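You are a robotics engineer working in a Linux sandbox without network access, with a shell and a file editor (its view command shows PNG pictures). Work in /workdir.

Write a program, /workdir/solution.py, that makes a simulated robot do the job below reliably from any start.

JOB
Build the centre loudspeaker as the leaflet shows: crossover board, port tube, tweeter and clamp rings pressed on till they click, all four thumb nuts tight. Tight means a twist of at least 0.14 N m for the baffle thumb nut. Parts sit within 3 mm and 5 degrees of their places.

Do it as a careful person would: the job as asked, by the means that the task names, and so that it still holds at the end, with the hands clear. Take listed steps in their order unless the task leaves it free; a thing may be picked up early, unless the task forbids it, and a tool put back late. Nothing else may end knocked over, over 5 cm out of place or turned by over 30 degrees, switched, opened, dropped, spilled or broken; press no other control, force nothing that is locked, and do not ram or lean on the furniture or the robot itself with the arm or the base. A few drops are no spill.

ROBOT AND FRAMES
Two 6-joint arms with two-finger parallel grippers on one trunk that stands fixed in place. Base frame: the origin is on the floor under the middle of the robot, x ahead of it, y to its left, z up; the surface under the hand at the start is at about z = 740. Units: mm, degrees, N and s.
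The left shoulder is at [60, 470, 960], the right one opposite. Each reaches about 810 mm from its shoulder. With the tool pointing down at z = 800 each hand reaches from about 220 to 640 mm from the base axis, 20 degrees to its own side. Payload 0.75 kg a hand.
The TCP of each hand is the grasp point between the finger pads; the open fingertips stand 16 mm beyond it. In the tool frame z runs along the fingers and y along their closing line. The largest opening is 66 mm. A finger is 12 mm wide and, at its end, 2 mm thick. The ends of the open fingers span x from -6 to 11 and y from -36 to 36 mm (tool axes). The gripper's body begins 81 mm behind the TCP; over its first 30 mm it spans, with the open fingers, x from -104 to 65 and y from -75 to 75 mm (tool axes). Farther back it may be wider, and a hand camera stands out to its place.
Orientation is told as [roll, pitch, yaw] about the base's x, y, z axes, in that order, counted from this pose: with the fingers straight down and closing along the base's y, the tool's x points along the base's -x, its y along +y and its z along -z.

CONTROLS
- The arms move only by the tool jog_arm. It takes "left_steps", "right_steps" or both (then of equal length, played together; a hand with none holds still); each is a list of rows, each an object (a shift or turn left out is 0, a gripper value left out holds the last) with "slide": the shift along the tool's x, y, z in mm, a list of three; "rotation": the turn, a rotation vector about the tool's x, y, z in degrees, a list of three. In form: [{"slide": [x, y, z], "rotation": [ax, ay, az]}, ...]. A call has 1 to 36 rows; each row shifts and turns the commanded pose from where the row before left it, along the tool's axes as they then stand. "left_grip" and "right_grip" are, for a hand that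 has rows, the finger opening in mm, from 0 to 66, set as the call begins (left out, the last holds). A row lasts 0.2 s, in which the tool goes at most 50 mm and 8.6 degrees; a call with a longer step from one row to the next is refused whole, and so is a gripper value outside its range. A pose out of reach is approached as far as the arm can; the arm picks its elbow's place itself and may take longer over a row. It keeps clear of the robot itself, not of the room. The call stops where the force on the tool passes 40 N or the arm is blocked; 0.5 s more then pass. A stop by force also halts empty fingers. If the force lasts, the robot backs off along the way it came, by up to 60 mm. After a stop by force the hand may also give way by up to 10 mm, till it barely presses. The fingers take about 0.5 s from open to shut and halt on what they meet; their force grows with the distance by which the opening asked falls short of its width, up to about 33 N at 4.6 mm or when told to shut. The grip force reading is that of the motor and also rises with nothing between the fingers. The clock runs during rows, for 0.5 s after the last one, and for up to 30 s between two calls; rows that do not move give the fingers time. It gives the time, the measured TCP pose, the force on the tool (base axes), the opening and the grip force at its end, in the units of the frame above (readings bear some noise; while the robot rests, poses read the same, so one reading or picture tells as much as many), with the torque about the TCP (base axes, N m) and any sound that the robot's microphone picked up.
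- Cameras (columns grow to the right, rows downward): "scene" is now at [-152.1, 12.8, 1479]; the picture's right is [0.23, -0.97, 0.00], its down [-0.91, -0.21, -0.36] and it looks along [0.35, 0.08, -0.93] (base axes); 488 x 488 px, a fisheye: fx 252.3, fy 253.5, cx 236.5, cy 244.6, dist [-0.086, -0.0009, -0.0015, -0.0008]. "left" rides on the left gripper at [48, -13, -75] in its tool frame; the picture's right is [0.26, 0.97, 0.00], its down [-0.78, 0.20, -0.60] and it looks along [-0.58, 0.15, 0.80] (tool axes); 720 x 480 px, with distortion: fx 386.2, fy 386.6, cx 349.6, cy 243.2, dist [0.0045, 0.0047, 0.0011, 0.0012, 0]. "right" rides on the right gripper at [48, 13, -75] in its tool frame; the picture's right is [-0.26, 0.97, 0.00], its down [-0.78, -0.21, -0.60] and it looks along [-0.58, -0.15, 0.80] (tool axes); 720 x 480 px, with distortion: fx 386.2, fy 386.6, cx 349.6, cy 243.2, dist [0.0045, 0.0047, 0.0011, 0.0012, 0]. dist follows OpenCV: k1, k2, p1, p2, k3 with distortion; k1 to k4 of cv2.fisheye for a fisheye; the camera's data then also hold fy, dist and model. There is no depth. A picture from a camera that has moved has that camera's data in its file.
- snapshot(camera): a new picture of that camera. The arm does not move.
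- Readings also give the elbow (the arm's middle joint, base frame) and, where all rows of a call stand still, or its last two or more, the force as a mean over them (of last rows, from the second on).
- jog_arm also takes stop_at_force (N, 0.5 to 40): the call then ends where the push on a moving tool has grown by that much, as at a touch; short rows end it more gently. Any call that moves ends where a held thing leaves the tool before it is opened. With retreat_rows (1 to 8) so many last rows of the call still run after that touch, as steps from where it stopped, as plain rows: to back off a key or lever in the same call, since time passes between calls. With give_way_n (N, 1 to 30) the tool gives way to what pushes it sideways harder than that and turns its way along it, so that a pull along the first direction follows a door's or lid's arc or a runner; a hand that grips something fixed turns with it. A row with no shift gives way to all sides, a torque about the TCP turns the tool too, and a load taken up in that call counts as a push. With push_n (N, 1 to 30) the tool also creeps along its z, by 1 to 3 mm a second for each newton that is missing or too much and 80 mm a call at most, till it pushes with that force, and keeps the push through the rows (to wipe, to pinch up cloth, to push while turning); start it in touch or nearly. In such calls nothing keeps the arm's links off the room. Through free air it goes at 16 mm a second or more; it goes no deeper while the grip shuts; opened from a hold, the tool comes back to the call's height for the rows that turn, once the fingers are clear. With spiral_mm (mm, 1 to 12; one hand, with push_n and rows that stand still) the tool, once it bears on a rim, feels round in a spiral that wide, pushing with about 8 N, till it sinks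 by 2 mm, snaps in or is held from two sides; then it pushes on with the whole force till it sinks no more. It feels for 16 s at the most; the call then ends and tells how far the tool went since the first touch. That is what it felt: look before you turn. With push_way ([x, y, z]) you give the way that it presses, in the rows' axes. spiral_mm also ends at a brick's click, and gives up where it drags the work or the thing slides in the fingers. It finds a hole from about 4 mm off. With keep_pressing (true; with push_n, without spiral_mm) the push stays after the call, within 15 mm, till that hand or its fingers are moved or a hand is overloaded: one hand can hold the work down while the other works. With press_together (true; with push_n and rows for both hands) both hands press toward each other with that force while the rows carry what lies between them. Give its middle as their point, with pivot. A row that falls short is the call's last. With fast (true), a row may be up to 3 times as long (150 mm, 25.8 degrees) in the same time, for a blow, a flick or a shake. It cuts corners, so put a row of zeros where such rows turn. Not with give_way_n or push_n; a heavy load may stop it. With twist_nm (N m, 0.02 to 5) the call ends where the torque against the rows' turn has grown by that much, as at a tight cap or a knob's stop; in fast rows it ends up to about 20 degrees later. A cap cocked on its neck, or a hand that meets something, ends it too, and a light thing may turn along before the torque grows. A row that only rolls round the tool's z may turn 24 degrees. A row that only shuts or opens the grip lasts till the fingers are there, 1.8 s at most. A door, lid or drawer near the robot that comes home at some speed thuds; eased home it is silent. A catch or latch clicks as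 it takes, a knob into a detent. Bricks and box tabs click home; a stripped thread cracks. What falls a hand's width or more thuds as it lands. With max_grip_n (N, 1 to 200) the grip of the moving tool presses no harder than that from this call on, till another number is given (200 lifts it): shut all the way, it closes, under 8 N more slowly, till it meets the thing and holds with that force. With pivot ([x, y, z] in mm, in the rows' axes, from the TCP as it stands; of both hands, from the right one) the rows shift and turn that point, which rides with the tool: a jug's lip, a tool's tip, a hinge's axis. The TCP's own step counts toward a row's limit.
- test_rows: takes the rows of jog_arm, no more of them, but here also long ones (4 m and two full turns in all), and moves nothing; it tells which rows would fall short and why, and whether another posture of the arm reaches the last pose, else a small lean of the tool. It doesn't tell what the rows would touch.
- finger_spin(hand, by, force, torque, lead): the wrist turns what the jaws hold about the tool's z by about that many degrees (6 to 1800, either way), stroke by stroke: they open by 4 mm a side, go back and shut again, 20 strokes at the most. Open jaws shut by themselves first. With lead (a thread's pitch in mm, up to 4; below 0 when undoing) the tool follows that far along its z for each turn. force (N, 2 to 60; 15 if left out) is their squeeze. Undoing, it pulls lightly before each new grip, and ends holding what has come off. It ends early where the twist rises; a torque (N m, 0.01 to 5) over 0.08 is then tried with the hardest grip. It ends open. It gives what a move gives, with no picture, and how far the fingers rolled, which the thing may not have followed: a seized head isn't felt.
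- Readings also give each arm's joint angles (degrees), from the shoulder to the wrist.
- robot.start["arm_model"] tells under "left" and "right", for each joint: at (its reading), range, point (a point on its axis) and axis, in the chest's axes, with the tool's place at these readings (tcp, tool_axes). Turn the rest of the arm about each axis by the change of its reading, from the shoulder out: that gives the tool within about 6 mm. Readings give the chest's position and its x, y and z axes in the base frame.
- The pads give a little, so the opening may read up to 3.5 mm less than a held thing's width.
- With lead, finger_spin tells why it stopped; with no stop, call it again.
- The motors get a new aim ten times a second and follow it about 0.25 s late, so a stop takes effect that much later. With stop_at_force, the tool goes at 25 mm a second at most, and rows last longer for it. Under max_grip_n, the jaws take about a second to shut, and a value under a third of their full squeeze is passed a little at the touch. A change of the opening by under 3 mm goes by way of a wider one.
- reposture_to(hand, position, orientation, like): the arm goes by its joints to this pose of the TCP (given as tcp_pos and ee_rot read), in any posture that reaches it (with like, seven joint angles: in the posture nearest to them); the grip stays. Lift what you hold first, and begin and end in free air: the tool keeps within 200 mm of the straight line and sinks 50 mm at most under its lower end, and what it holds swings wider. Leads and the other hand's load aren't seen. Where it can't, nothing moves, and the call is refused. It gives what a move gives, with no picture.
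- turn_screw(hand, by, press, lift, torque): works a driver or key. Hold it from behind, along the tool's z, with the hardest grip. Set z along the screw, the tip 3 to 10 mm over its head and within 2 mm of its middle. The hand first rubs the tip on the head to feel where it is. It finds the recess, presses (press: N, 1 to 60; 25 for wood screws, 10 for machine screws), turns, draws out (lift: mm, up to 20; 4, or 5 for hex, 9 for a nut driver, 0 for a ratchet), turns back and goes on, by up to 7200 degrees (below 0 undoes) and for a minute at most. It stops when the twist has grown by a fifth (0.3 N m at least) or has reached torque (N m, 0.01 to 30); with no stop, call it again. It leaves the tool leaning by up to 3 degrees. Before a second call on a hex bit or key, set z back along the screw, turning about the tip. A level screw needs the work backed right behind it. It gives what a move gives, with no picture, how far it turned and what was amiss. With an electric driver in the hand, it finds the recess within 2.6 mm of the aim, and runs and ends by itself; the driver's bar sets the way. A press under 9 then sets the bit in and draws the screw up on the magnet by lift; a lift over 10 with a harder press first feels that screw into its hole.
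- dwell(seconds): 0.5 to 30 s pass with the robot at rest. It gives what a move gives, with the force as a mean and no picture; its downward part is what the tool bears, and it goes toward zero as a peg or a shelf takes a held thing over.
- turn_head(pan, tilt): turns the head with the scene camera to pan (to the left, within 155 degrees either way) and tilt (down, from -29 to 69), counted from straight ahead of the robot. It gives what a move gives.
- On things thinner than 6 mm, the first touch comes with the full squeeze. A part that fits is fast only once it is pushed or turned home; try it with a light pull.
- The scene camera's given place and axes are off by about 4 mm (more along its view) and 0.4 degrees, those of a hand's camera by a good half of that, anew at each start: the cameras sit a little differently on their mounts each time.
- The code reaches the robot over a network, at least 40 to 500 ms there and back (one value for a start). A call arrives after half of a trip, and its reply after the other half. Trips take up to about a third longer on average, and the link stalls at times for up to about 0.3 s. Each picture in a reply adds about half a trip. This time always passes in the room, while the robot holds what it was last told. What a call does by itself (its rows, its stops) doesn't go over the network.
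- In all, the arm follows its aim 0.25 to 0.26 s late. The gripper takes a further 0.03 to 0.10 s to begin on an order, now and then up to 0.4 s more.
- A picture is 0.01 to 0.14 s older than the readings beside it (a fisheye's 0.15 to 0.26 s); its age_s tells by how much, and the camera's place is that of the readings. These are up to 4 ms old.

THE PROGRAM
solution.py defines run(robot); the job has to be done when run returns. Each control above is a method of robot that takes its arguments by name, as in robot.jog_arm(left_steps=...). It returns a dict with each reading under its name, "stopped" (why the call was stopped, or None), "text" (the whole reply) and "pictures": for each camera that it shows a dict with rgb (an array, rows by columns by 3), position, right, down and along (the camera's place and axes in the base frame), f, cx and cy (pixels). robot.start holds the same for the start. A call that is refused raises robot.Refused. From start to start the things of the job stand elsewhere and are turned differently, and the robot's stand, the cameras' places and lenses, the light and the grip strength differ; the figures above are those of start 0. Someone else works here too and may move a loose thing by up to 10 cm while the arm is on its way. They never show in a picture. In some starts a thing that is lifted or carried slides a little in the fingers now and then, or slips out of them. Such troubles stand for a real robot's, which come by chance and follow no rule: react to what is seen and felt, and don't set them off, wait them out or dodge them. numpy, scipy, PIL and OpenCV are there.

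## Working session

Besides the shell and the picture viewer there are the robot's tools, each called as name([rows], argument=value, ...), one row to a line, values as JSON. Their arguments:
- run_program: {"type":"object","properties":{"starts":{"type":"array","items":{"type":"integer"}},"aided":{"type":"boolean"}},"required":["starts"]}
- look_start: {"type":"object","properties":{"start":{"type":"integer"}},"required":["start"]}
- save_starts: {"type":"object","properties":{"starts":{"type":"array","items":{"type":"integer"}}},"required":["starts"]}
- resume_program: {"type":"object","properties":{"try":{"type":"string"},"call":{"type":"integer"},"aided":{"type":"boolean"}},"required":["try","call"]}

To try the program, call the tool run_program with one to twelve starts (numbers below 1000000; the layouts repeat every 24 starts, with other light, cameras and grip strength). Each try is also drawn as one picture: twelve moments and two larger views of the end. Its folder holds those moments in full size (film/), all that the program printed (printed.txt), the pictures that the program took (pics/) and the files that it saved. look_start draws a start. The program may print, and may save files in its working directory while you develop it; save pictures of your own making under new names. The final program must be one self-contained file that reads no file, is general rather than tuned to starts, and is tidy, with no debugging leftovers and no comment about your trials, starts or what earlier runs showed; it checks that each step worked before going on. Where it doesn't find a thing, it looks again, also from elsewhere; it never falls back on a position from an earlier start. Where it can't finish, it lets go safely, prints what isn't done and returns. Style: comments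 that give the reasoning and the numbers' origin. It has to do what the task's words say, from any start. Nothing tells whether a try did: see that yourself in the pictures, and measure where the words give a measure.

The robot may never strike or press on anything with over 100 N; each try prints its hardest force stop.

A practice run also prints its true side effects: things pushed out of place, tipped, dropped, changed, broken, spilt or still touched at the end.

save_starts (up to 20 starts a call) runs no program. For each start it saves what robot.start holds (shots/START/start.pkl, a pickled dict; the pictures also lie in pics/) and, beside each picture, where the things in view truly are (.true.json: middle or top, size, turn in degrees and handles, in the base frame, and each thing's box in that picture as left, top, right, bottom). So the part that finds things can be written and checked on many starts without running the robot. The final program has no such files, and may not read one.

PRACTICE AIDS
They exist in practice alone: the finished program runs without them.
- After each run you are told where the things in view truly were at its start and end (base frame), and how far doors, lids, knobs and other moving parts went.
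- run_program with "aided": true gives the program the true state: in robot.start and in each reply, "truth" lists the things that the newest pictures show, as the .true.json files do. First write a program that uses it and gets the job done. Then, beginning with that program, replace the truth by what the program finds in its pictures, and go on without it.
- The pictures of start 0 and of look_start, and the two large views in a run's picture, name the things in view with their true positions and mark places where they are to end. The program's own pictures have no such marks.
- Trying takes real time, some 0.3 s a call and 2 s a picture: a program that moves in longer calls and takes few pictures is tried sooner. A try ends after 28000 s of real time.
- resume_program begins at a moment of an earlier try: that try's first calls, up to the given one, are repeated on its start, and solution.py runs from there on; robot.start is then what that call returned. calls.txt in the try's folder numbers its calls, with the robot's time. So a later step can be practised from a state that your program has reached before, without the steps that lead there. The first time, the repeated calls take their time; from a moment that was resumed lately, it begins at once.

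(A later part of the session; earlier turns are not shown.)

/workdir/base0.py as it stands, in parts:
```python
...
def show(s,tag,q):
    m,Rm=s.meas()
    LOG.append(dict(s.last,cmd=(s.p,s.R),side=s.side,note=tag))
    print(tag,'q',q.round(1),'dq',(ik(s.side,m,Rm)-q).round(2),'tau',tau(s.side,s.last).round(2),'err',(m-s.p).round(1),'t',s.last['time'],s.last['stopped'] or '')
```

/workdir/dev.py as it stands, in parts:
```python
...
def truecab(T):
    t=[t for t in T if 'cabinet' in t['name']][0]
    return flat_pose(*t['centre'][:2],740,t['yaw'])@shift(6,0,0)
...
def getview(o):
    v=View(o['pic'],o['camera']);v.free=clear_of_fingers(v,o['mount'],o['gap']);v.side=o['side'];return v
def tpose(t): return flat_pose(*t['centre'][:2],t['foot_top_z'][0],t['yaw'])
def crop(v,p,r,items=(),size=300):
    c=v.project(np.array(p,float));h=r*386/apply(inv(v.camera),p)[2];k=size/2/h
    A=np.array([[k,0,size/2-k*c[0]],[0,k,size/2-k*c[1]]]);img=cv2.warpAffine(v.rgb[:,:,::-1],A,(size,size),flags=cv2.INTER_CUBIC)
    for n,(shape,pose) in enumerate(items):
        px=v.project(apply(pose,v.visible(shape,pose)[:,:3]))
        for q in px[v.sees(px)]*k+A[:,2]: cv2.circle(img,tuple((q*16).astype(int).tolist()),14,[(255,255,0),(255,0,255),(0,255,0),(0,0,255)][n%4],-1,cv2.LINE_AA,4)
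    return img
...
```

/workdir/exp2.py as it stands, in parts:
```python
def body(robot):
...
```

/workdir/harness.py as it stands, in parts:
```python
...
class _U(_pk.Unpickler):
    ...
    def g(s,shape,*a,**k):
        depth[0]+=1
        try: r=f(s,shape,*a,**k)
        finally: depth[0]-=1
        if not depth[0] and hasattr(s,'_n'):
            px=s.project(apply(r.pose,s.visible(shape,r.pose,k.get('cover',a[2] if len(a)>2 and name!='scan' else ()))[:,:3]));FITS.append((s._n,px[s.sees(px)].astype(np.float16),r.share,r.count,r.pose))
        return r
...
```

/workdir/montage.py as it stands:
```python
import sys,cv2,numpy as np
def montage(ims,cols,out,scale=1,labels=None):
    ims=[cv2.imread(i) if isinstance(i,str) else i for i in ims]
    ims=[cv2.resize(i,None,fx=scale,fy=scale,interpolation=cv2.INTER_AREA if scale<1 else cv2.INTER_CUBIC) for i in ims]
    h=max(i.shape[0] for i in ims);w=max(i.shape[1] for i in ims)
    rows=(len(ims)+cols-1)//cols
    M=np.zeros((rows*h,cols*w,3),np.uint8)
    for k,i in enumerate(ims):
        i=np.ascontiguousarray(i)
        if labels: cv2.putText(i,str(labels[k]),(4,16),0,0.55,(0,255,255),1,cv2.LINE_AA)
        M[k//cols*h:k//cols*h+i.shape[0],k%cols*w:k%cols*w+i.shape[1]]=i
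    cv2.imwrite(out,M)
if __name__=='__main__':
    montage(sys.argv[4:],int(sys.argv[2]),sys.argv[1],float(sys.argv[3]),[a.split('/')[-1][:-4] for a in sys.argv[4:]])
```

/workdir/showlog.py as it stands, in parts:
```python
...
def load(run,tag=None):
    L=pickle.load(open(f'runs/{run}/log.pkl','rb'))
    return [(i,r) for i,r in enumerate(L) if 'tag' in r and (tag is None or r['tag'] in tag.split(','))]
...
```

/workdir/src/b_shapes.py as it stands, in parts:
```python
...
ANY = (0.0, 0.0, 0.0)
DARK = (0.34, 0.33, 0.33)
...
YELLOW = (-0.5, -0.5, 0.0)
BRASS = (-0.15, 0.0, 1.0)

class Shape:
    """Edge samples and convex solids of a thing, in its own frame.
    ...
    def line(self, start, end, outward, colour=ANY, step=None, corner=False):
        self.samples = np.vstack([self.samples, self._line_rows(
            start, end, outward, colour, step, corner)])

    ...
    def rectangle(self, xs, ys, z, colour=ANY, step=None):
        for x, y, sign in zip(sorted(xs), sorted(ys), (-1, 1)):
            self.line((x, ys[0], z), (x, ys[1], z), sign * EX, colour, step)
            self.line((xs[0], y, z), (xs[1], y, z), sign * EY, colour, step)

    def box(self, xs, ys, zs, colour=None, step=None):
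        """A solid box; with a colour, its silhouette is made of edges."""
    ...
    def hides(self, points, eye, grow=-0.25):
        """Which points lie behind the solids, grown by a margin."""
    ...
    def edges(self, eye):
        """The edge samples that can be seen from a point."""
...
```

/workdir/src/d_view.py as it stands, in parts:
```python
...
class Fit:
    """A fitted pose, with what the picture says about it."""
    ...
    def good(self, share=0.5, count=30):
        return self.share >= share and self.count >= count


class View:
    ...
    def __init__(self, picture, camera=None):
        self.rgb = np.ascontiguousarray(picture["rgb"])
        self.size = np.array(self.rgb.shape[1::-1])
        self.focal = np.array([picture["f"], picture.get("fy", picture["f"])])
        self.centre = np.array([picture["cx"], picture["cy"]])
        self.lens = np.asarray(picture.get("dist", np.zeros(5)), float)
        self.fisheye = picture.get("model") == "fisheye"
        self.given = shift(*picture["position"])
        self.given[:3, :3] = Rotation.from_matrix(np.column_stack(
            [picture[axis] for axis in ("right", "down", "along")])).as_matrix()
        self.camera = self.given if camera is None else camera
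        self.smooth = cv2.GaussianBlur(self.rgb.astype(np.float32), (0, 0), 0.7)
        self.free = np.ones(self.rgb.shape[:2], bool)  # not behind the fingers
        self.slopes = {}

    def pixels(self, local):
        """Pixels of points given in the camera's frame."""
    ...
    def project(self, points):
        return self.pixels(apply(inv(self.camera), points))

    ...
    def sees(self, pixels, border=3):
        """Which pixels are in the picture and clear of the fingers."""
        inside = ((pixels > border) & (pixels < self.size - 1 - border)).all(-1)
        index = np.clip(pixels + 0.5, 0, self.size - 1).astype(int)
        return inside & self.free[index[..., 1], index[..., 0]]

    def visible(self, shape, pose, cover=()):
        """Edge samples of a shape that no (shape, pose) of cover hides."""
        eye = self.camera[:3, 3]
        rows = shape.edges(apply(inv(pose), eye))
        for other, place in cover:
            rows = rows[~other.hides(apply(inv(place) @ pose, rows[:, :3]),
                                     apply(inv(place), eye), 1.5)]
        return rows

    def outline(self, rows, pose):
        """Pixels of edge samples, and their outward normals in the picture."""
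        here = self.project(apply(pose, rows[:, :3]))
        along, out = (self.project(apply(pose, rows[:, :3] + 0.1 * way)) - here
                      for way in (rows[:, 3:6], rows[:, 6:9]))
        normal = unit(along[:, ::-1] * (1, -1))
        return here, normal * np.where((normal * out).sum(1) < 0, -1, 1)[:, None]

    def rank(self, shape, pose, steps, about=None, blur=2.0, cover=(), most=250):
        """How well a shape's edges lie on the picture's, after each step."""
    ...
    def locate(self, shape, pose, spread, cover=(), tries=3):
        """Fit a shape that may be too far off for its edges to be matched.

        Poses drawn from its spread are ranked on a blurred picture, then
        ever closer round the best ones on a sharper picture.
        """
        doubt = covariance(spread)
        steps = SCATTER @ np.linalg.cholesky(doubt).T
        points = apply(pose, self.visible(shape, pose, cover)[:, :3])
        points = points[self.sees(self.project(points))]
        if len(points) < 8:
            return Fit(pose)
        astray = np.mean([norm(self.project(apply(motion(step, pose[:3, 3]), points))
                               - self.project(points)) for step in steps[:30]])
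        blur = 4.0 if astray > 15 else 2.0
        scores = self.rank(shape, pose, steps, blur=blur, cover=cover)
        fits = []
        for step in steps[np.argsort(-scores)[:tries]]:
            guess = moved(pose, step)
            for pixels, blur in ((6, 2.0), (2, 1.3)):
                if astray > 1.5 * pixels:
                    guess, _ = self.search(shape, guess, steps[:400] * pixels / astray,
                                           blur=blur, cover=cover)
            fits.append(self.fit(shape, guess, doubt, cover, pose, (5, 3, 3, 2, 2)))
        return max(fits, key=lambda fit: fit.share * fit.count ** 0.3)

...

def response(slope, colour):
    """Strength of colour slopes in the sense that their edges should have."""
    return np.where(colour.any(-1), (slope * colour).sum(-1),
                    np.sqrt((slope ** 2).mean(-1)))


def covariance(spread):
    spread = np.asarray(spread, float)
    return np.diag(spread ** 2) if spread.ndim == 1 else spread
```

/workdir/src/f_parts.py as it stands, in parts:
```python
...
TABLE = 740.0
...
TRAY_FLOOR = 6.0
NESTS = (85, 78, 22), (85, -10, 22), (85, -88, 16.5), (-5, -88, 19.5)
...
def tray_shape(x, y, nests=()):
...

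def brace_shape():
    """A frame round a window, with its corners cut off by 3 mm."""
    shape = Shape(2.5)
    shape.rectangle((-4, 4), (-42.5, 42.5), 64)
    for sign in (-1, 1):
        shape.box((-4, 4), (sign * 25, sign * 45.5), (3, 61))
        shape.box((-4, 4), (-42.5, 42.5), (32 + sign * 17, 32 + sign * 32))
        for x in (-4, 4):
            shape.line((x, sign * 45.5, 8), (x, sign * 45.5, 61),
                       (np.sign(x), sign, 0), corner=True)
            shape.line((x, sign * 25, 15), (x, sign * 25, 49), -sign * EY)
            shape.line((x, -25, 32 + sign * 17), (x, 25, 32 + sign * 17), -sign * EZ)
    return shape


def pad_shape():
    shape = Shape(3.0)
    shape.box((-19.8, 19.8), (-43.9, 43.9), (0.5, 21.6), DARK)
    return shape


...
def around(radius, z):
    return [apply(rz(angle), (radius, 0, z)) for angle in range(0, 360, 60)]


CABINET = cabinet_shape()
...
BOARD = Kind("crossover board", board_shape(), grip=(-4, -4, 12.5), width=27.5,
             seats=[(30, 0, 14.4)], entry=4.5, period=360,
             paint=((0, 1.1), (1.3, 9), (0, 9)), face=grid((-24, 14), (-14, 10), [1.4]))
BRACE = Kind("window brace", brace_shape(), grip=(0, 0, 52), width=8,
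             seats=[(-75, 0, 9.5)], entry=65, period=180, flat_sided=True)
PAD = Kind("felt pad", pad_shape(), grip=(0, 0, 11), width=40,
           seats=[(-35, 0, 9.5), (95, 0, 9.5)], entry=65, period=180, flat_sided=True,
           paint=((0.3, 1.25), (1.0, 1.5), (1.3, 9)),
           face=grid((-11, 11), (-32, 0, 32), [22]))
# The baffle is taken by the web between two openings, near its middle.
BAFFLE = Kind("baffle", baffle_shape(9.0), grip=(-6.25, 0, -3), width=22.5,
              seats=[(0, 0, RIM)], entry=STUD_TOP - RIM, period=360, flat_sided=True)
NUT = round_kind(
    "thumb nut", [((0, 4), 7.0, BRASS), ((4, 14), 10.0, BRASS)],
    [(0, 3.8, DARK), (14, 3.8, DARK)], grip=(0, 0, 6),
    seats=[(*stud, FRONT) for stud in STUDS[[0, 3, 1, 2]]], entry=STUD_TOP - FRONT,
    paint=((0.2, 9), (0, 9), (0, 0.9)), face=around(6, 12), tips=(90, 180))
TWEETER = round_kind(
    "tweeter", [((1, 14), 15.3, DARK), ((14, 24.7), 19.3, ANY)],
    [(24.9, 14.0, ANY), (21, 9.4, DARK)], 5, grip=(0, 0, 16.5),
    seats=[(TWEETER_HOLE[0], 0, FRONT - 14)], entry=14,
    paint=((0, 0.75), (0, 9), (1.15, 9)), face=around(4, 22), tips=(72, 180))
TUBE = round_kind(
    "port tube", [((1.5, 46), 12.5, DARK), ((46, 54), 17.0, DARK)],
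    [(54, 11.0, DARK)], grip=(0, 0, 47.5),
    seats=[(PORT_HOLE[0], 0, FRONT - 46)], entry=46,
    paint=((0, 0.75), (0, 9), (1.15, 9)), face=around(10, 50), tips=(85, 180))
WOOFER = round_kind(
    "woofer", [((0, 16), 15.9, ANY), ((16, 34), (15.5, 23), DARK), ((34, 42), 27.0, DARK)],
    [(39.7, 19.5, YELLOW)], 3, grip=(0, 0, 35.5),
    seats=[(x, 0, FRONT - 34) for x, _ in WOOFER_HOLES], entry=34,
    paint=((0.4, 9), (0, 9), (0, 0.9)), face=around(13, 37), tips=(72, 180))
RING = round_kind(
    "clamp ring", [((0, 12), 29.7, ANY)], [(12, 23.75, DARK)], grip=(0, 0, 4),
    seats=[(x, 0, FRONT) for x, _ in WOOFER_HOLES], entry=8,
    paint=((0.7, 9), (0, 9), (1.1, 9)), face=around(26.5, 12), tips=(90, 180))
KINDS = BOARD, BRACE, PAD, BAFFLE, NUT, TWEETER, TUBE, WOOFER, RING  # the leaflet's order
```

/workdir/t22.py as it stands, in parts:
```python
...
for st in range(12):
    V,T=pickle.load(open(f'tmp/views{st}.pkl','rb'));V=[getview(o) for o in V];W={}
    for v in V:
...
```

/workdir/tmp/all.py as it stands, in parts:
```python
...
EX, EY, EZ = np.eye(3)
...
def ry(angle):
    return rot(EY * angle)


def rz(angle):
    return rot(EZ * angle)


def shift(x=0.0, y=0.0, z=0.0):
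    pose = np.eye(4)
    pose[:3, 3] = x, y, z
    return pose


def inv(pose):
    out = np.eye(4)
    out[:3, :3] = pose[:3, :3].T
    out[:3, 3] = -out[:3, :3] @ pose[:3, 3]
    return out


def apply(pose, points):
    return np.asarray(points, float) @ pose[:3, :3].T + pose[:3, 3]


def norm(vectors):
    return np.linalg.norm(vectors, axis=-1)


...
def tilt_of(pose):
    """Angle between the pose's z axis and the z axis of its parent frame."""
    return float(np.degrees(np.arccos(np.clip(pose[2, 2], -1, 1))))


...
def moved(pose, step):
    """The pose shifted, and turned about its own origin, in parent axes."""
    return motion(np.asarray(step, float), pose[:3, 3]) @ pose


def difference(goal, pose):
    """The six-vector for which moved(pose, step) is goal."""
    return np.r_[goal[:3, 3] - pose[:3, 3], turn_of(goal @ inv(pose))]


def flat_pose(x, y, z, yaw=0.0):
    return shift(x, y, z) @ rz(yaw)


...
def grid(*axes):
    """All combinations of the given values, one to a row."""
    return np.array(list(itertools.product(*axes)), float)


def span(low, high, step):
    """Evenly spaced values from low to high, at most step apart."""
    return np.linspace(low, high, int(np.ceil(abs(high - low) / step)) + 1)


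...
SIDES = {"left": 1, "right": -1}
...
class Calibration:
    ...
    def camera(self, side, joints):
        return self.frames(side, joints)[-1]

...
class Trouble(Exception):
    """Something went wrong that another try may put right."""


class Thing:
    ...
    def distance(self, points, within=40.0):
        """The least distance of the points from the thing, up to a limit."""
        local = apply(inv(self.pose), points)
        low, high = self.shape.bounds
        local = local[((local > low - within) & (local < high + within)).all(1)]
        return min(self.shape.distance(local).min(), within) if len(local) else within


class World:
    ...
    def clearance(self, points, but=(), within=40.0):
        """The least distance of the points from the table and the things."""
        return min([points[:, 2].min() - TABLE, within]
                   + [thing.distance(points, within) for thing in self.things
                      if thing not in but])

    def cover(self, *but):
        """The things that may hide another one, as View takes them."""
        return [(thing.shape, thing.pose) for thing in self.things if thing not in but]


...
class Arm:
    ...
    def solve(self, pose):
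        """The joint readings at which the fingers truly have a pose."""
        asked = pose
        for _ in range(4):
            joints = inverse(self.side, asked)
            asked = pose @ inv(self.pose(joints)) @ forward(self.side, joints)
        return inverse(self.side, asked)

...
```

```bash
cd /workdir && python3 - <<'E'
p='src/f_parts.py';s=open(p).read()
a=s.index('def brace_shape');b=s.index('def pad_shape')
s=s[:a]+'''def brace_shape():
    """A frame round a window, with its corners cut off."""
    shape = Shape(2.5)
    shape.rectangle((-4, 4), (-42, 42), 64)
    for sign in (-1, 1):
        post, bar = sign * 26.4, 32 + sign * 16.5
        shape.box((-4, 4), (post, sign * 45.5), (3.5, 60.5))
        shape.box((-4, 4), (-42, 42), (bar, 32 + sign * 32))
        for x in (-4, 4):
            shape.line((x, sign * 45.5, 8), (x, sign * 45.5, 60.5),
                       (np.sign(x), sign, 0), corner=True)
            shape.line((x, post, 15.5), (x, post, 48.5), -sign * EY)
            shape.line((x, -post, bar), (x, post, bar), -sign * EZ)
    return shape


'''+s[b:]
s=s.replace("paint=((0, 1.1), (1.3, 9), (0, 9)), face=grid((-24, 14), (-14, 10), [1.4]))","paint=((0.3, 1.1), (1.27, 9), (0, 9)),\n             face=[(-26, -8, 1), (-26, 18, 1), (15, 19, 1), (15, -20, 1), (-12, -23, 1)])")
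s=s.replace("entry=65, period=180, flat_sided=True)\nPAD","entry=65, period=180, flat_sided=True,\n             paint=((0.3, 1.2), (0, 1), (0, 0.97)), face=grid([0], span(-38, 38, 16), [60]))\nPAD")
s=s.replace("((0.3, 1.25), (1.0, 1.5), (1.3, 9))","((0.5, 1.15), (1.07, 1.26), (1.3, 9))")
s=s.replace("paint=((0.2, 9), (0, 9), (0, 0.9)), face=around(6, 12), tips=(90, 180)","paint=((0.25, 9), (0, 9), (0, 0.82)), face=around(6, 11), tips=(53, 90, 180)")
s=s.replace("paint=((0, 0.75), (0, 9), (1.15, 9))","paint=((0, 0.65), (0, 1.3), (1.15, 9))")
s=s.replace("((0.4, 9), (0, 9), (0, 0.9))","((0.5, 9), (0.88, 9), (0, 0.8))").replace("((0.7, 9), (0, 9), (1.1, 9))","((0.9, 9), (0, 9), (1.15, 9))")
open(p,'w').write(s)

p='src/d_view.py';s=open(p).read()
s=s.replace('''        self.slopes = {}

''','''        self.wood = np.ones(3)  # the tints of the bench in this camera
        self.slopes = {}

''',1)
s=s.replace('''    def visible(self, shape''','''    def shows(self, points, cover=()):
        """Which points are in plain sight; cover holds (shape, pose) pairs."""
        seen = self.sees(self.project(points))
        for shape, pose in cover:
            if seen.any():
                seen[seen] = ~shape.hides(apply(inv(pose), points[seen]),
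                                          apply(inv(pose), self.camera[:3, 3]), 1.5)
        return seen

    def detail(self, points, cover=()):
        """Pixels to a level millimetre at points; 0 where they are not seen."""
        ray = self.camera[:3, 3] - points
        return self.shows(points, cover) * self.focal[0] * ray[:, 2] / norm(ray) ** 2

    def painted(self, points, paint):
        """Which points show tints between the bounds of paint."""
        index = np.clip(self.project(points) + 0.5, 0, self.size - 1).astype(int)
        here = tints(self.smooth[index[..., 1], index[..., 0]]) / self.wood
        return ((here >= paint[0]) & (here <= paint[1])).all(-1)

    def visible(self, shape''')
a=s.index('        """Edge samples of a shape that no');b=s.index('    def outline')
s=s[:a]+'''        """The edge samples of a shape that are in plain sight."""
        rows = shape.edges(apply(inv(pose), self.camera[:3, 3]))
        return rows[self.shows(apply(pose, rows[:, :3]), cover)] if cover else rows

'''+s[b:]
s=s.replace('''def response(''','''def tints(colours):
    """Brightness, green over red and blue over red."""
    return np.concatenate([colours.mean(-1, keepdims=True),
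                           colours[..., 1:] / (colours[..., :1] + 1)], -1)


def wood_in(views):
    """The tints of the bench: it is most of what is both bright and warm."""
    some = tints(np.vstack([view.smooth[::8, ::8][view.free[::8, ::8]] for view in views]))
    return np.median(some[(some[:, 2] < 0.78)
                          & (some[:, 0] > np.percentile(some[:, 0], 45))], axis=0)


def fit_in_all(views, shape, pose, spread, cover=(), most=4):
    """One pose for a shape from the pictures that show it best."""
    def worth(view):
        rows = shape.edges(apply(inv(pose), view.camera[:3, 3]))
        detail = view.detail(apply(pose, rows[::3, :3]), cover)
        return detail.mean() * (detail > 0).mean()

    ranked = sorted(((worth(view), view) for view in views), key=lambda pair: -pair[0])
    fits = [view.locate(shape, pose, spread, cover, tries=1)
            for value, view in ranked[:most] if value > 0.45 * ranked[0][0]]
    fits = [fit for fit in fits if fit.count]
    if not fits:
        return Fit(pose)
    matrix, pull = np.linalg.inv(covariance(spread)) / 100, np.zeros(6)
    for fit in fits:
        # The cameras' own poses are good to a millimetre and a tenth of a degree.
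        weight = fit.share ** 6 * np.linalg.inv(
            np.linalg.inv(fit.sureness + np.linalg.inv(covariance(spread)))
            + covariance((1, 1, 1, 0.1, 0.1, 0.1)))
        matrix, pull = matrix + weight, pull + weight @ difference(fit.pose, pose)
    count = sum(fit.count for fit in fits)
    return Fit(moved(pose, np.linalg.solve(matrix, pull)), matrix,
               count / (8 + sum(fit.count / fit.share for fit in fits)), count)


def response(''',1)
s=s.replace('''        scores = self.rank(shape, pose, steps, blur=blur, cover=cover)
        fits = []''','''        scores = self.rank(shape, pose, steps[:int(100 + 8 * astray ** 2)],
                           blur=blur, cover=cover)
        fits = []''')
open(p,'w').write(s)
E
cat > src/h_world.py <<'E'
# ----------------------------------------------------------------------------
# What is known to be on the bench, and finding the parts in pictures.
# ----------------------------------------------------------------------------

CELL = 56.0  # the bench is searched in squares of this size


class Trouble(Exception):
    """Something went wrong that another try may put right."""


class Thing:
    def __init__(self, name, shape, pose):
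        self.name = name
        self.shape = shape
        self.pose = pose

    @property
    def middle(self):
        return apply(self.pose, np.mean(self.shape.bounds, 0))

    def distance(self, points, within=40.0):
        """The least distance of the points from the thing, up to a limit."""
        local = apply(inv(self.pose), points)
        low, high = self.shape.bounds
        local = local[((local > low - within) & (local < high + within)).all(1)]
        return min(self.shape.distance(local).min(), within) if len(local) else within

    def outside(self, points):
        """How far points lie outside a level thing's outline, seen from above."""
        low, high = self.shape.bounds
        local = apply(inv(self.pose), points)
        return np.maximum(low - local, local - high)[..., :2].max(-1)


class Part(Thing):
    def __init__(self, kind, pose):
        super().__init__(kind.name, kind.body, pose)
        self.kind = kind
        self.seat = None  # its pose in the cabinet's frame, once it is fitted


class World:
    def __init__(self):
        self.things = []
        self.trays = []
        self.edge = None  # a pose on the bench's front edge, x pointing inward

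    def parts(self, kind=None):
        return [thing for thing in self.things
                if isinstance(thing, Part) and kind in (None, thing.kind)]

    def clearance(self, points, but=(), within=40.0):
        """The least distance of the points from the table and the things."""
        return min([points[:, 2].min() - TABLE, within]
                   + [thing.distance(points, within) for thing in self.things
                      if thing not in but])

    def cover(self, *but):
        """The things that may hide another one, as View takes them."""
        return [(thing.shape, thing.pose) for thing in self.things
                if thing not in but and thing not in self.trays]

    def ground(self, places):
        """The points of the table or a tray's floor under some places."""
        points = np.c_[np.asarray(places)[:, :2], np.full(len(places), TABLE)]
        for tray in self.trays:
            points[tray.outside(points) < 0, 2] += TRAY_FLOOR
        return points

    def guesses(self, kind, views, cells, tips, by_colour):
        """Likely poses of a kind of part in some cells, the likeliest first."""
        stances = [rz(yaw) @ lying(kind, tip) for tip in tips
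                   for yaw in range(0, kind.period or (360 if tip % 180 else 1), 15)]
        spots = grid(*[span(-CELL / 2, CELL / 2, 3.5)] * 2)
        cover, found = self.cover(), []
        details = np.array([view.detail(cells + EZ * kind.top, cover) for view in views])
        for cell, detail in zip(cells, details.T):
            steps = np.c_[self.ground(cell[:2] + spots) - cell, np.zeros((len(spots), 3))]
            for view in (views[n] for n in np.argsort(-detail)[:2] if detail[n]):
                for stance in stances:
                    pose, some = shift(*cell) @ stance, steps
                    if by_colour:
                        some = steps[view.painted(
                            apply(pose, kind.face) + steps[:, None, :3],
                            kind.paint).mean(1) > 0.55]
                    if len(some):
                        scores = view.rank(kind.shape, pose, some, most=90)
                        found.append((scores.max(), moved(pose, some[scores.argmax()])))
        poses = []
        for _, pose in sorted(found, key=lambda guess: -guess[0]):
            if all(norm(pose[:3, 3] - other[:3, 3]) > 12
                   or abs(tilt_of(pose) - tilt_of(other)) > 10 for other in poses):
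                poses.append(pose)
            if len(poses) == (4 + 2 * len(kind.seats)) * len(tips):
                break
        return poses

    def recognise(self, kind, views, cells, tips=(0,), by_colour=True):
        """Add the missing parts of a kind that the pictures show."""
        cover = self.cover()
        fits = [fit_in_all(views, kind.shape, pose, leeway(kind, pose, 2.5), cover)
                for pose in self.guesses(kind, views, cells, tips, by_colour)]
        for fit in sorted(fits, key=lambda fit: -fit.share):
            part = Part(kind, fit.pose)
            if (fit.good(0.55) and len(self.parts(kind)) < len(kind.seats)
                    and all(other.distance(part.middle[None]) > 3 for other in self.parts())):
                part.share = fit.share
                self.things.append(part)
        return fits


def lying(kind, tip):
    """The pose of a part that is tipped by an angle and rests on the origin."""
    middle = apply(ry(tip), EZ * kind.top / 2)
    lowest = apply(ry(tip), kind.body.samples[:, :3])[:, 2].min() if tip else 0
    return shift(-middle[0], 0, -lowest) @ ry(tip)


def leeway(kind, pose, aside, height=0.7, tilt=0.2):
    """How far a part may be from a pose; a round one's own turn is no matter."""
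    turns = kind.period or 20 < tilt_of(pose) < 160
    return aside, aside, height, tilt, tilt, 2 * aside if turns else 0.01


E
cat > t23.py <<'E'
from dev import *
NM={'board':BOARD,'brace':BRACE,'pad':PAD,'nut':NUT,'tweeter':TWEETER,'tube':TUBE,'woofer':WOOFER,'ring':RING}
for st in map(int,sys.argv[1:]):
    V,T=pickle.load(open(f'tmp/views{st}.pkl','rb'));V=[getview(o) for o in V]
    for s in SIDES:
        w=wood_in([v for v in V if v.side==s])
        for v in V:
            if v.side==s:v.wood=w
    W=World();g=lambda n:[t for t in T if n in t['name']];P=lambda t,a=0:flat_pose(*t['centre'][:2],740,t['yaw']+a)
    W.trays=[Thing('d',tray_shape(135,125,NESTS),P(g('driver')[0],90)),Thing('p',tray_shape(150,140),P(g('panel')[0],90))]
    W.things=W.trays+[Thing('cab',CABINET,truecab(T)),Part(BAFFLE,tpose(g('front')[0]))]
    cells=W.ground(grid(span(270,770,CELL),span(-580,520,CELL)));t0=time.time();o=''
    for n,K in NM.items():
        t1=time.time();fits=W.recognise(K,V,cells,(0,)+(K.tips if K is NUT else ()))
        err=lambda p:min([norm(Part(K,p).middle-t['centre']) for t in g(n)])
        o+=' | %s '%n+' '.join('%.0f%s/%.0f'%(p.share*100,'t%d'%tilt_of(p.pose) if tilt_of(p.pose)>9 else '',err(p.pose)) for p in W.parts(K))+' MISSING'*(len(W.parts(K))<len(K.seats))+' f%.0f'%(100*max([f.share for f in fits if err(f.pose)>25]+[0]))
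    print(st,'%.0fs'%(time.time()-t0),o,[t['tilt'] for t in g('nut') if t['tilt']],flush=True)
E
export OMP_NUM_THREADS=1; python3 t23.py 0 1 2 3 4 5 > tmp/a.txt 2>&1 & python3 t23.py 6 7 8 9 10 11 > tmp/b.txt 2>&1; wait; cat tmp/a.txt tmp/b.txt
```

```text
0 36s  | board 97/1 f33 | brace 96/1 f45 | pad 75/1 MISSING f53 | nut 90/2 89/2 88/2 85/1 f53 | tweeter 91/3 f41 | tube 91/2 f31 | woofer 86/1 82/1 f30 | ring 88/2 87/2 f40 []
1 36s  | board 89/2 f36 | brace 94/2 f54 | pad 97/2 82/1 f51 | nut 85/0 79/2 73/1 73/1 f52 | tweeter 89/2 f41 | tube 89/2 f29 | woofer 83/2 77/1 f20 | ring 96/1 86/2 f42 []
2 34s  | board 97/0 f32 | brace 88/1 f40 | pad 90/0 83/1 f54 | nut 86/1 79/0 79/0 70/1 f62 | tweeter 80/1 f42 | tube 81/1 f29 | woofer 82/1 76/1 f26 | ring 86/0 86/0 f45 []
3 35s  | board 94/2 f35 | brace 95/2 f66 | pad 95/1 84/3 f55 | nut 89/1 84/1 79/1 75/1 f51 | tweeter 90/3 f48 | tube 89/3 f35 | woofer 87/2 75/2 f44 | ring 91/1 90/1 f39 []
4 37s  | board 94/2 f33 | brace 93/3 f60 | pad 59/270 MISSING f59 | nut 95/2 83/3 82/3 MISSING f56 | tweeter 86/1 f39 | tube 90/3 f33 | woofer 82/1 82/3 f26 | ring 91/2 90/3 f37 []
5 38s  | board 77/1 f36 | brace 96/2 f42 | pad 94/2 57/111 f57 | nut 90/3 89/3 84/5 57t90/182 f57 | tweeter 88/2 f39 | tube 85/2 f25 | woofer 84/4 80/2 f30 | ring 87/3 84/4 f37 []
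6 35s  | board 94/1 f32 | brace 97/3 f49 | pad 75/3 MISSING f52 | nut 87/1 87/6 82/2 60t52/8 f49 | tweeter 81/6 f49 | tube 94/4 f26 | woofer 89/5 82/2 f18 | ring 88/6 85/6 f44 []
7 38s  | board 88/3 f32 | brace 93/2 f84 | pad 74/3 MISSING f43 | nut 83/1 81/5 79/4 78/1 f56 | tweeter 83/4 f45 | tube 90/2 f28 | woofer 81/7 75/5 f24 | ring 90/2 81/5 f39 []
8 37s  | board 97/1 f31 | brace 88/1 f54 | pad 88/1 77/1 f41 | nut 90t179/1 71/1 69/0 55t89/422 f55 | tweeter 90/1 f38 | tube 90/1 f40 | woofer 82/1 74/2 f22 | ring 93/1 86/1 f36 [90, 180]
9 35s  | board 97/1 f32 | brace 95/0 f32 | pad 87/1 MISSING f55 | nut 86/0 78/1 74/2 62/138 f62 | tweeter 90/2 f46 | tube 92/2 f22 | woofer 80/1 68/2 f25 | ring 91/1 88/1 f32 []
10 34s  | board 95/0 f35 | brace 97/1 f42 | pad 97/1 MISSING f54 | nut 91/2 90/3 80/4 MISSING f52 | tweeter 92/1 f44 | tube 92/2 f33 | woofer 88/2 80/2 f25 | ring 89/3 88/1 f40 []
11 35s  | board 92/0 f32 | brace 90/1 f59 | pad 98/1 91/0 f47 | nut 85/1 81/1 72/1 64t53/136 f64 | tweeter 83/1 f40 | tube 85/1 f33 | woofer 84/1 80/0 f18 | ring 87/0 82/1 f41 []
```

```bash
cd /workdir && python3 - <<'E'
s=open('t23.py').read()
s=s.replace("for n,K in NM.items():","for n,K in [('pad',PAD),('nut',NUT)]:")
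s=s.replace("        o+=' | %s '","""        for t in g(n):
            if min([norm(p.middle-t['centre']) for p in W.parts(K)])>7:
                d=np.array([v.detail(np.array([t['centre']])+[0,0,10],W.cover(*W.parts(K)))[0] for v in V]);f=fit_in_all(V,K.shape,tpose(t),(3,3,1,.1,.1,2));print('  missed',n,t['centre'],np.sort(d)[-4:],f.share)
                for i in np.argsort(-d)[:2]: IMS.append(crop(V[i],t['centre'],60,[(K.shape,f.pose)],200))
        o+=' | %s '""")
s=s.replace("for st in map","IMS=[]\nfor st in map").replace("    print(st,'%.0fs'","    0 and print(st,'%.0fs'")+"montage(IMS,8,'tmp/m.png')\n"
open('t23b.py','w').write(s)
E
rm tmp/m.png; OMP_NUM_THREADS=1 python3 t23b.py 0 4 5 6 8 9 10 11
```

```text
  missed pad [417.0, 183.0, 751.0] [0.88 0.92 1.1  1.47] 0.825
  missed pad [355.0, 211.0, 751.0] [1.04 1.04 1.04 1.18] 0.7740259740259741
  missed pad [567.0, 441.0, 757.0] [0.62 0.65 0.79 0.97] 0.6225490196078431
  missed nut [361.0, 75.0, 747.0] [0.9  0.98 1.   1.03] 0.7169811320754716
  missed pad [393.0, 158.0, 751.0] [0.96 1.   1.01 1.03] 0.8888888888888888
  missed nut [368.0, 65.0, 747.0] [0.83 0.87 0.97 0.98] 0.7188328912466844
  missed pad [361.0, 189.0, 751.0] [1.08 1.09 1.21 1.51] 0.7916666666666666
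  missed nut [457.0, -427.0, 747.0] [0.2  0.5  0.85 1.05] 0.6745098039215687
  missed nut [472.0, -95.0, 750.0] [0.95 1.01 1.04 1.38] 0.49066666666666664
  missed pad [457.0, 287.0, 757.0] [0.87 0.9  0.97 1.02] 0.7350649350649351
  missed nut [312.0, -15.0, 747.0] [0.78 0.79 0.93 0.99] 0.800531914893617
  missed pad [449.0, 311.0, 757.0] [0.87 0.89 0.96 0.99] 0.6304909560723514
  missed nut [339.0, -61.0, 747.0] [0.89 1.   1.03 1.1 ] 0.7457627118644068
  missed nut [306.0, -26.0, 747.0] [0.73 0.92 1.   1.12] 0.6253602305475504
```

View /workdir/tmp/m.png

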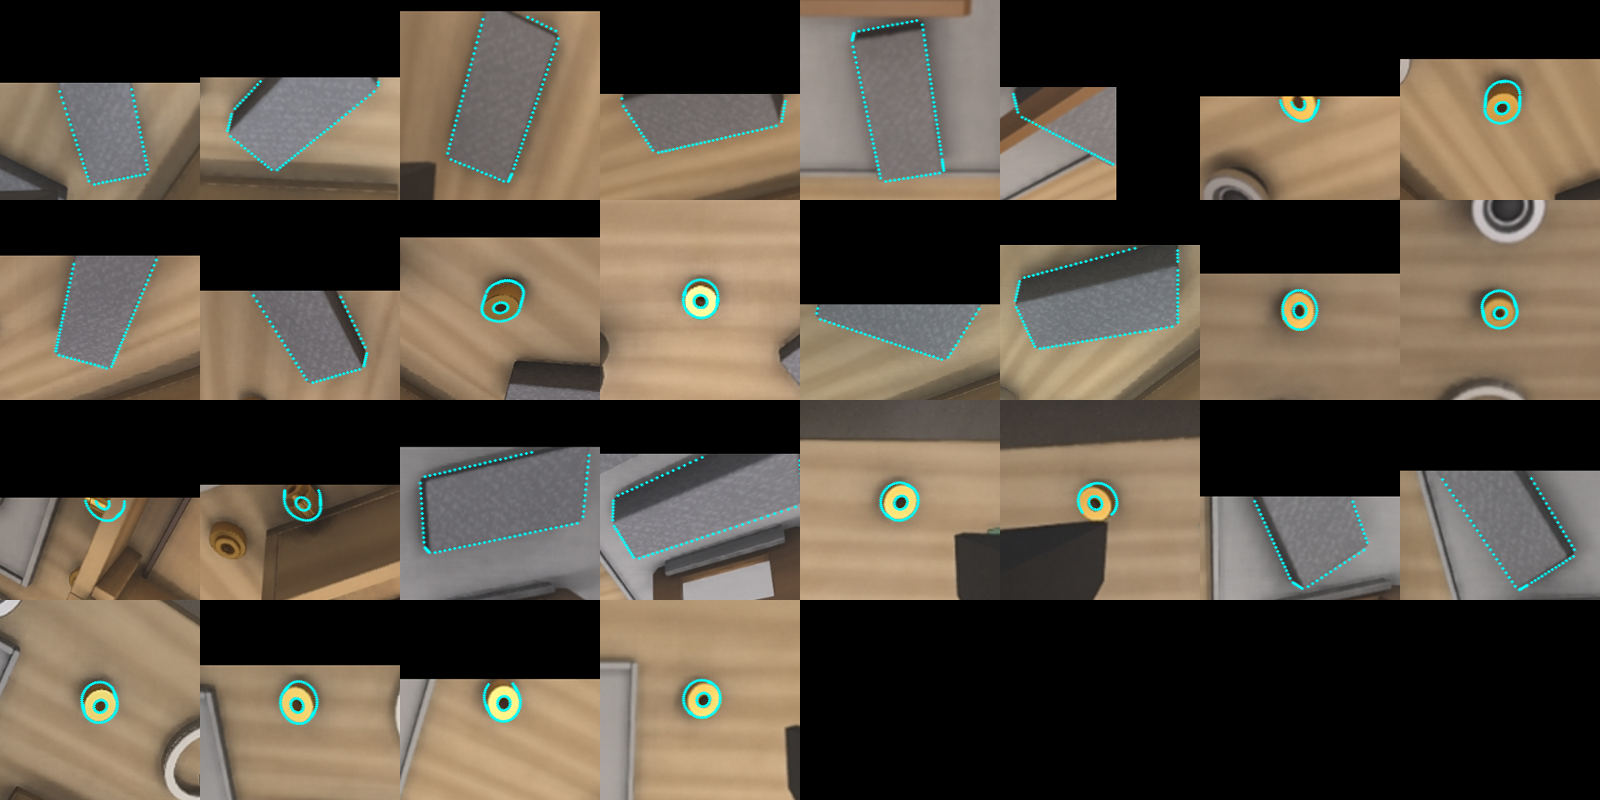

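```bash
cd /workdir && python3 - <<'E'
p='src/h_world.py';s=open(p).read()
a=s.index("        details = np.array([view.detail(cells");b=s.index("        poses = []\n        for _, pose in sorted(found")
s=s[:a]+'''        corners = (cells[:, None] + grid(*[(-CELL * 0.8, 0, CELL * 0.8)] * 2, [kind.top]))
        details = np.array([view.detail(corners.reshape(-1, 3), cover).reshape(-1, 9)
                            for view in views])
        for cell, detail in zip(cells, (details.mean(2) * (details > 0).mean(2) ** 2).T):
            places = self.ground(cell[:2] + spots)
            steps = np.c_[places - cell, np.zeros((len(spots), 3))]
            looks = np.zeros(len(spots))
            for view in (views[n] for n in np.argsort(-detail)[:6] if detail[n]):
                # Each place is judged in the two best pictures that show it.
                open_to_view = (looks < 2) & view.shows(places + EZ * kind.top * 0.7, cover)
                looks += open_to_view
                for stance in stances * bool(open_to_view.any()):
                    pose, some = shift(*cell) @ stance, steps[open_to_view]
                    if by_colour:
                        some = some[view.painted(
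                            apply(pose, kind.face) + some[:, None, :3],
                            kind.paint).mean(1) > 0.55]
                    if len(some):
                        scores = view.rank(kind.shape, pose, some, blur=1.3, most=90)
                        found.append((scores.max(), moved(pose, some[scores.argmax()])))
'''+s[b:]
s=s.replace("(360 if tip % 180 else 1), 15)","(360 if tip % 180 else 1),\n                                    30 if tip else 10)").replace("CELL / 2, 3.5)","CELL / 2, 3)")
open(p,'w').write(s)
p='src/f_parts.py';s=open(p).read()
s=s.replace("(0.5, 21.6), DARK)","(0.5, 21.6), DULL)").replace("[((0, 4), 7.0, BRASS), ((4, 14), 10.0, BRASS)]","[((0, 4), 7.0, ANY), ((4, 14), 10.0, ANY)]").replace("[(0, 3.8, DARK), (14, 3.8, DARK)]","[(0, 3.8, DULL), (14, 3.8, DULL)]").replace("(0, 0.82))","(0, 0.87))")
open(p,'w').write(s)
p='src/b_shapes.py';s=open(p).read()
s=s.replace("BRASS = (-0.15, 0.0, 1.0)","DULL = (1.0, 0.2, -0.2)")
open(p,'w').write(s)
s=open('t23.py').read()
s=s.replace("'nut':NUT,","").replace("'ring':RING}","'ring':RING,'nut':NUT}")
open('t23.py','w').write(s)
E
export OMP_NUM_THREADS=1; python3 t23.py 0 1 2 3 4 5 > tmp/a.txt 2>&1 & python3 t23.py 6 7 8 9 10 11 > tmp/b.txt 2>&1; wait; cat tmp/a.txt tmp/b.txt | sed 's/| tweeter.*| nut/| nut/'; grep -c "MISSING.*| nut" tmp/a.txt tmp/b.txt
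```

```text
0 65s  | board 96/1 f36 | brace 96/1 f47 | pad 92/1 84/1 f55 | nut 86/2 84/1 83/1 82/1 f62 []
1 59s  | board 89/2 f34 | brace 94/2 f40 | pad 97/2 83/1 f52 | nut 84/1 81/1 78/2 69/1 f59 []
2 54s  | board 97/0 f27 | brace 95/1 f42 | pad 97/1 60/661 f60 | nut 81/0 79/0 79/0 72/1 f63 []
3 59s  | board 94/2 f28 | brace 95/2 f41 | pad 98/1 84/3 f49 | nut 84/1 82/1 82/1 82/0 f61 []
4 63s  | board 94/2 f36 | brace 93/3 f44 | pad 81/2 60/2 f50 | nut 87/2 82/1 80/3 79/3 f64 []
5 65s  | board 77/1 f34 | brace 96/2 f66 | pad 94/2 93/1 f50 | nut 90/1 83/4 82/4 77/5 f64 []
6 59s  | board 94/1 f39 | brace 97/3 f63 | pad 90/3 75/3 f52 | nut 78/1 77/6 75/2 70/6 f63 []
7 57s  | board 88/3 f33 | brace 93/2 f82 | pad 88/1 79/3 f67 | nut 84/1 78/1 78/4 72/5 f56 []
8 56s  | board 97/1 f35 | brace 93/1 f62 | pad 96/1 78/1 f50 | nut 88t179/1 84/1 80/1 64t52/196 f64 [90, 180]
9 60s  | board 97/1 f30 | brace 95/0 f46 | pad 88/1 74/1 f58 | nut 84/2 80/1 80/0 77t52/136 f77 []
10 65s  | board 95/0 f35 | brace 89/1 f40 | pad 97/1 MISSING f48 | nut 85/3 85/2 84/1 76/3 f57 []
11 60s  | board 92/0 f31 | brace 90/1 f63 | pad 98/1 MISSING f48 | nut 86/1 82/1 76/1 75/1 f65 []
tmp/a.txt:0
tmp/b.txt:2
```

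```bash
cd /workdir && python3 - <<'E'
s=open('t23.py').read()
s=s.replace("        o+=' | %s '","""        for t in g(n):
            if min([norm(p.middle-t['centre']) for p in W.parts(K)])>7:
                print(st,'missed',n,t['centre'],t['yaw'],[(f.pose[:2,3].round().tolist(),round(f.share,2)) for f in fits[:8]])
                for pose in [tpose(t)]+[f.pose for f in sorted(fits,key=lambda f:-f.share) if err(f.pose)>7][:3]:
                    d=np.array([v.detail(apply(pose,K.shape.samples[::5,:3]*1.3),W.cover(*W.parts(K))).mean() for v in V])
                    for i in np.argsort(-d)[:2]: IMS.append(crop(V[i],pose[:3,3],60,[(K.shape,pose)],200))
        o+=' | %s '""")
s=s.replace("for st in map","IMS=[]\nfor st in map").replace("    print(st,'%.0fs'","    0 and print(st,'%.0fs'")+"montage(IMS,8,'tmp/m.png')\n"
open('t23b.py','w').write(s)
E
rm tmp/m.png; OMP_NUM_THREADS=1 python3 t23b.py 2 8 9 10 11
```

```text
2 missed pad [424.0, 304.0, 757.0] 134.0 [([375.0, 104.0], 0.97), ([260.0, -370.0], 0.54), ([261.0, -492.0], 0.47), ([260.0, -349.0], 0.5), ([260.0, -547.0], 0.6), ([260.0, 470.0], 0.48), ([261.0, -518.0], 0.53), ([260.0, 345.0], 0.44)]
8 missed nut [472.0, -95.0, 750.0] -170.0 [([521.0, -197.0], 0.8), ([307.0, 38.0], 0.84), ([716.0, -87.0], 0.41), ([729.0, 5.0], 0.36), ([514.0, -202.0], 0.47), ([726.0, -72.0], 0.56), ([307.0, 37.0], 0.57), ([728.0, -9.0], 0.51)]
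9 missed nut [390.0, -396.0, 753.0] 155.0 [([673.0, -166.0], 0.8), ([312.0, -16.0], 0.8), ([391.0, -397.0], 0.72), ([798.0, -105.0], 0.7), ([357.0, -113.0], 0.84), ([782.0, -134.0], 0.56), ([392.0, -398.0], 0.52), ([385.0, -406.0], 0.54)]
10 missed pad [449.0, 311.0, 757.0] -62.0 [([607.0, 126.0], 0.97), ([377.0, 274.0], 0.48), ([607.0, 125.0], 0.65), ([548.0, -162.0], 0.33), ([353.0, -168.0], 0.33), ([599.0, 110.0], 0.18), ([551.0, -332.0], 0.3), ([378.0, -329.0], 0.34)]
11 missed pad [335.0, 367.0, 757.0] 4.0 [([410.0, 373.0], 0.98), ([392.0, -249.0], 0.18), ([412.0, -218.0], 0.24), ([409.0, -249.0], 0.07), ([302.0, -113.0], 0.48), ([301.0, -270.0], 0.46), ([467.0, -286.0], 0.28), ([436.0, 352.0], 0.43)]
```

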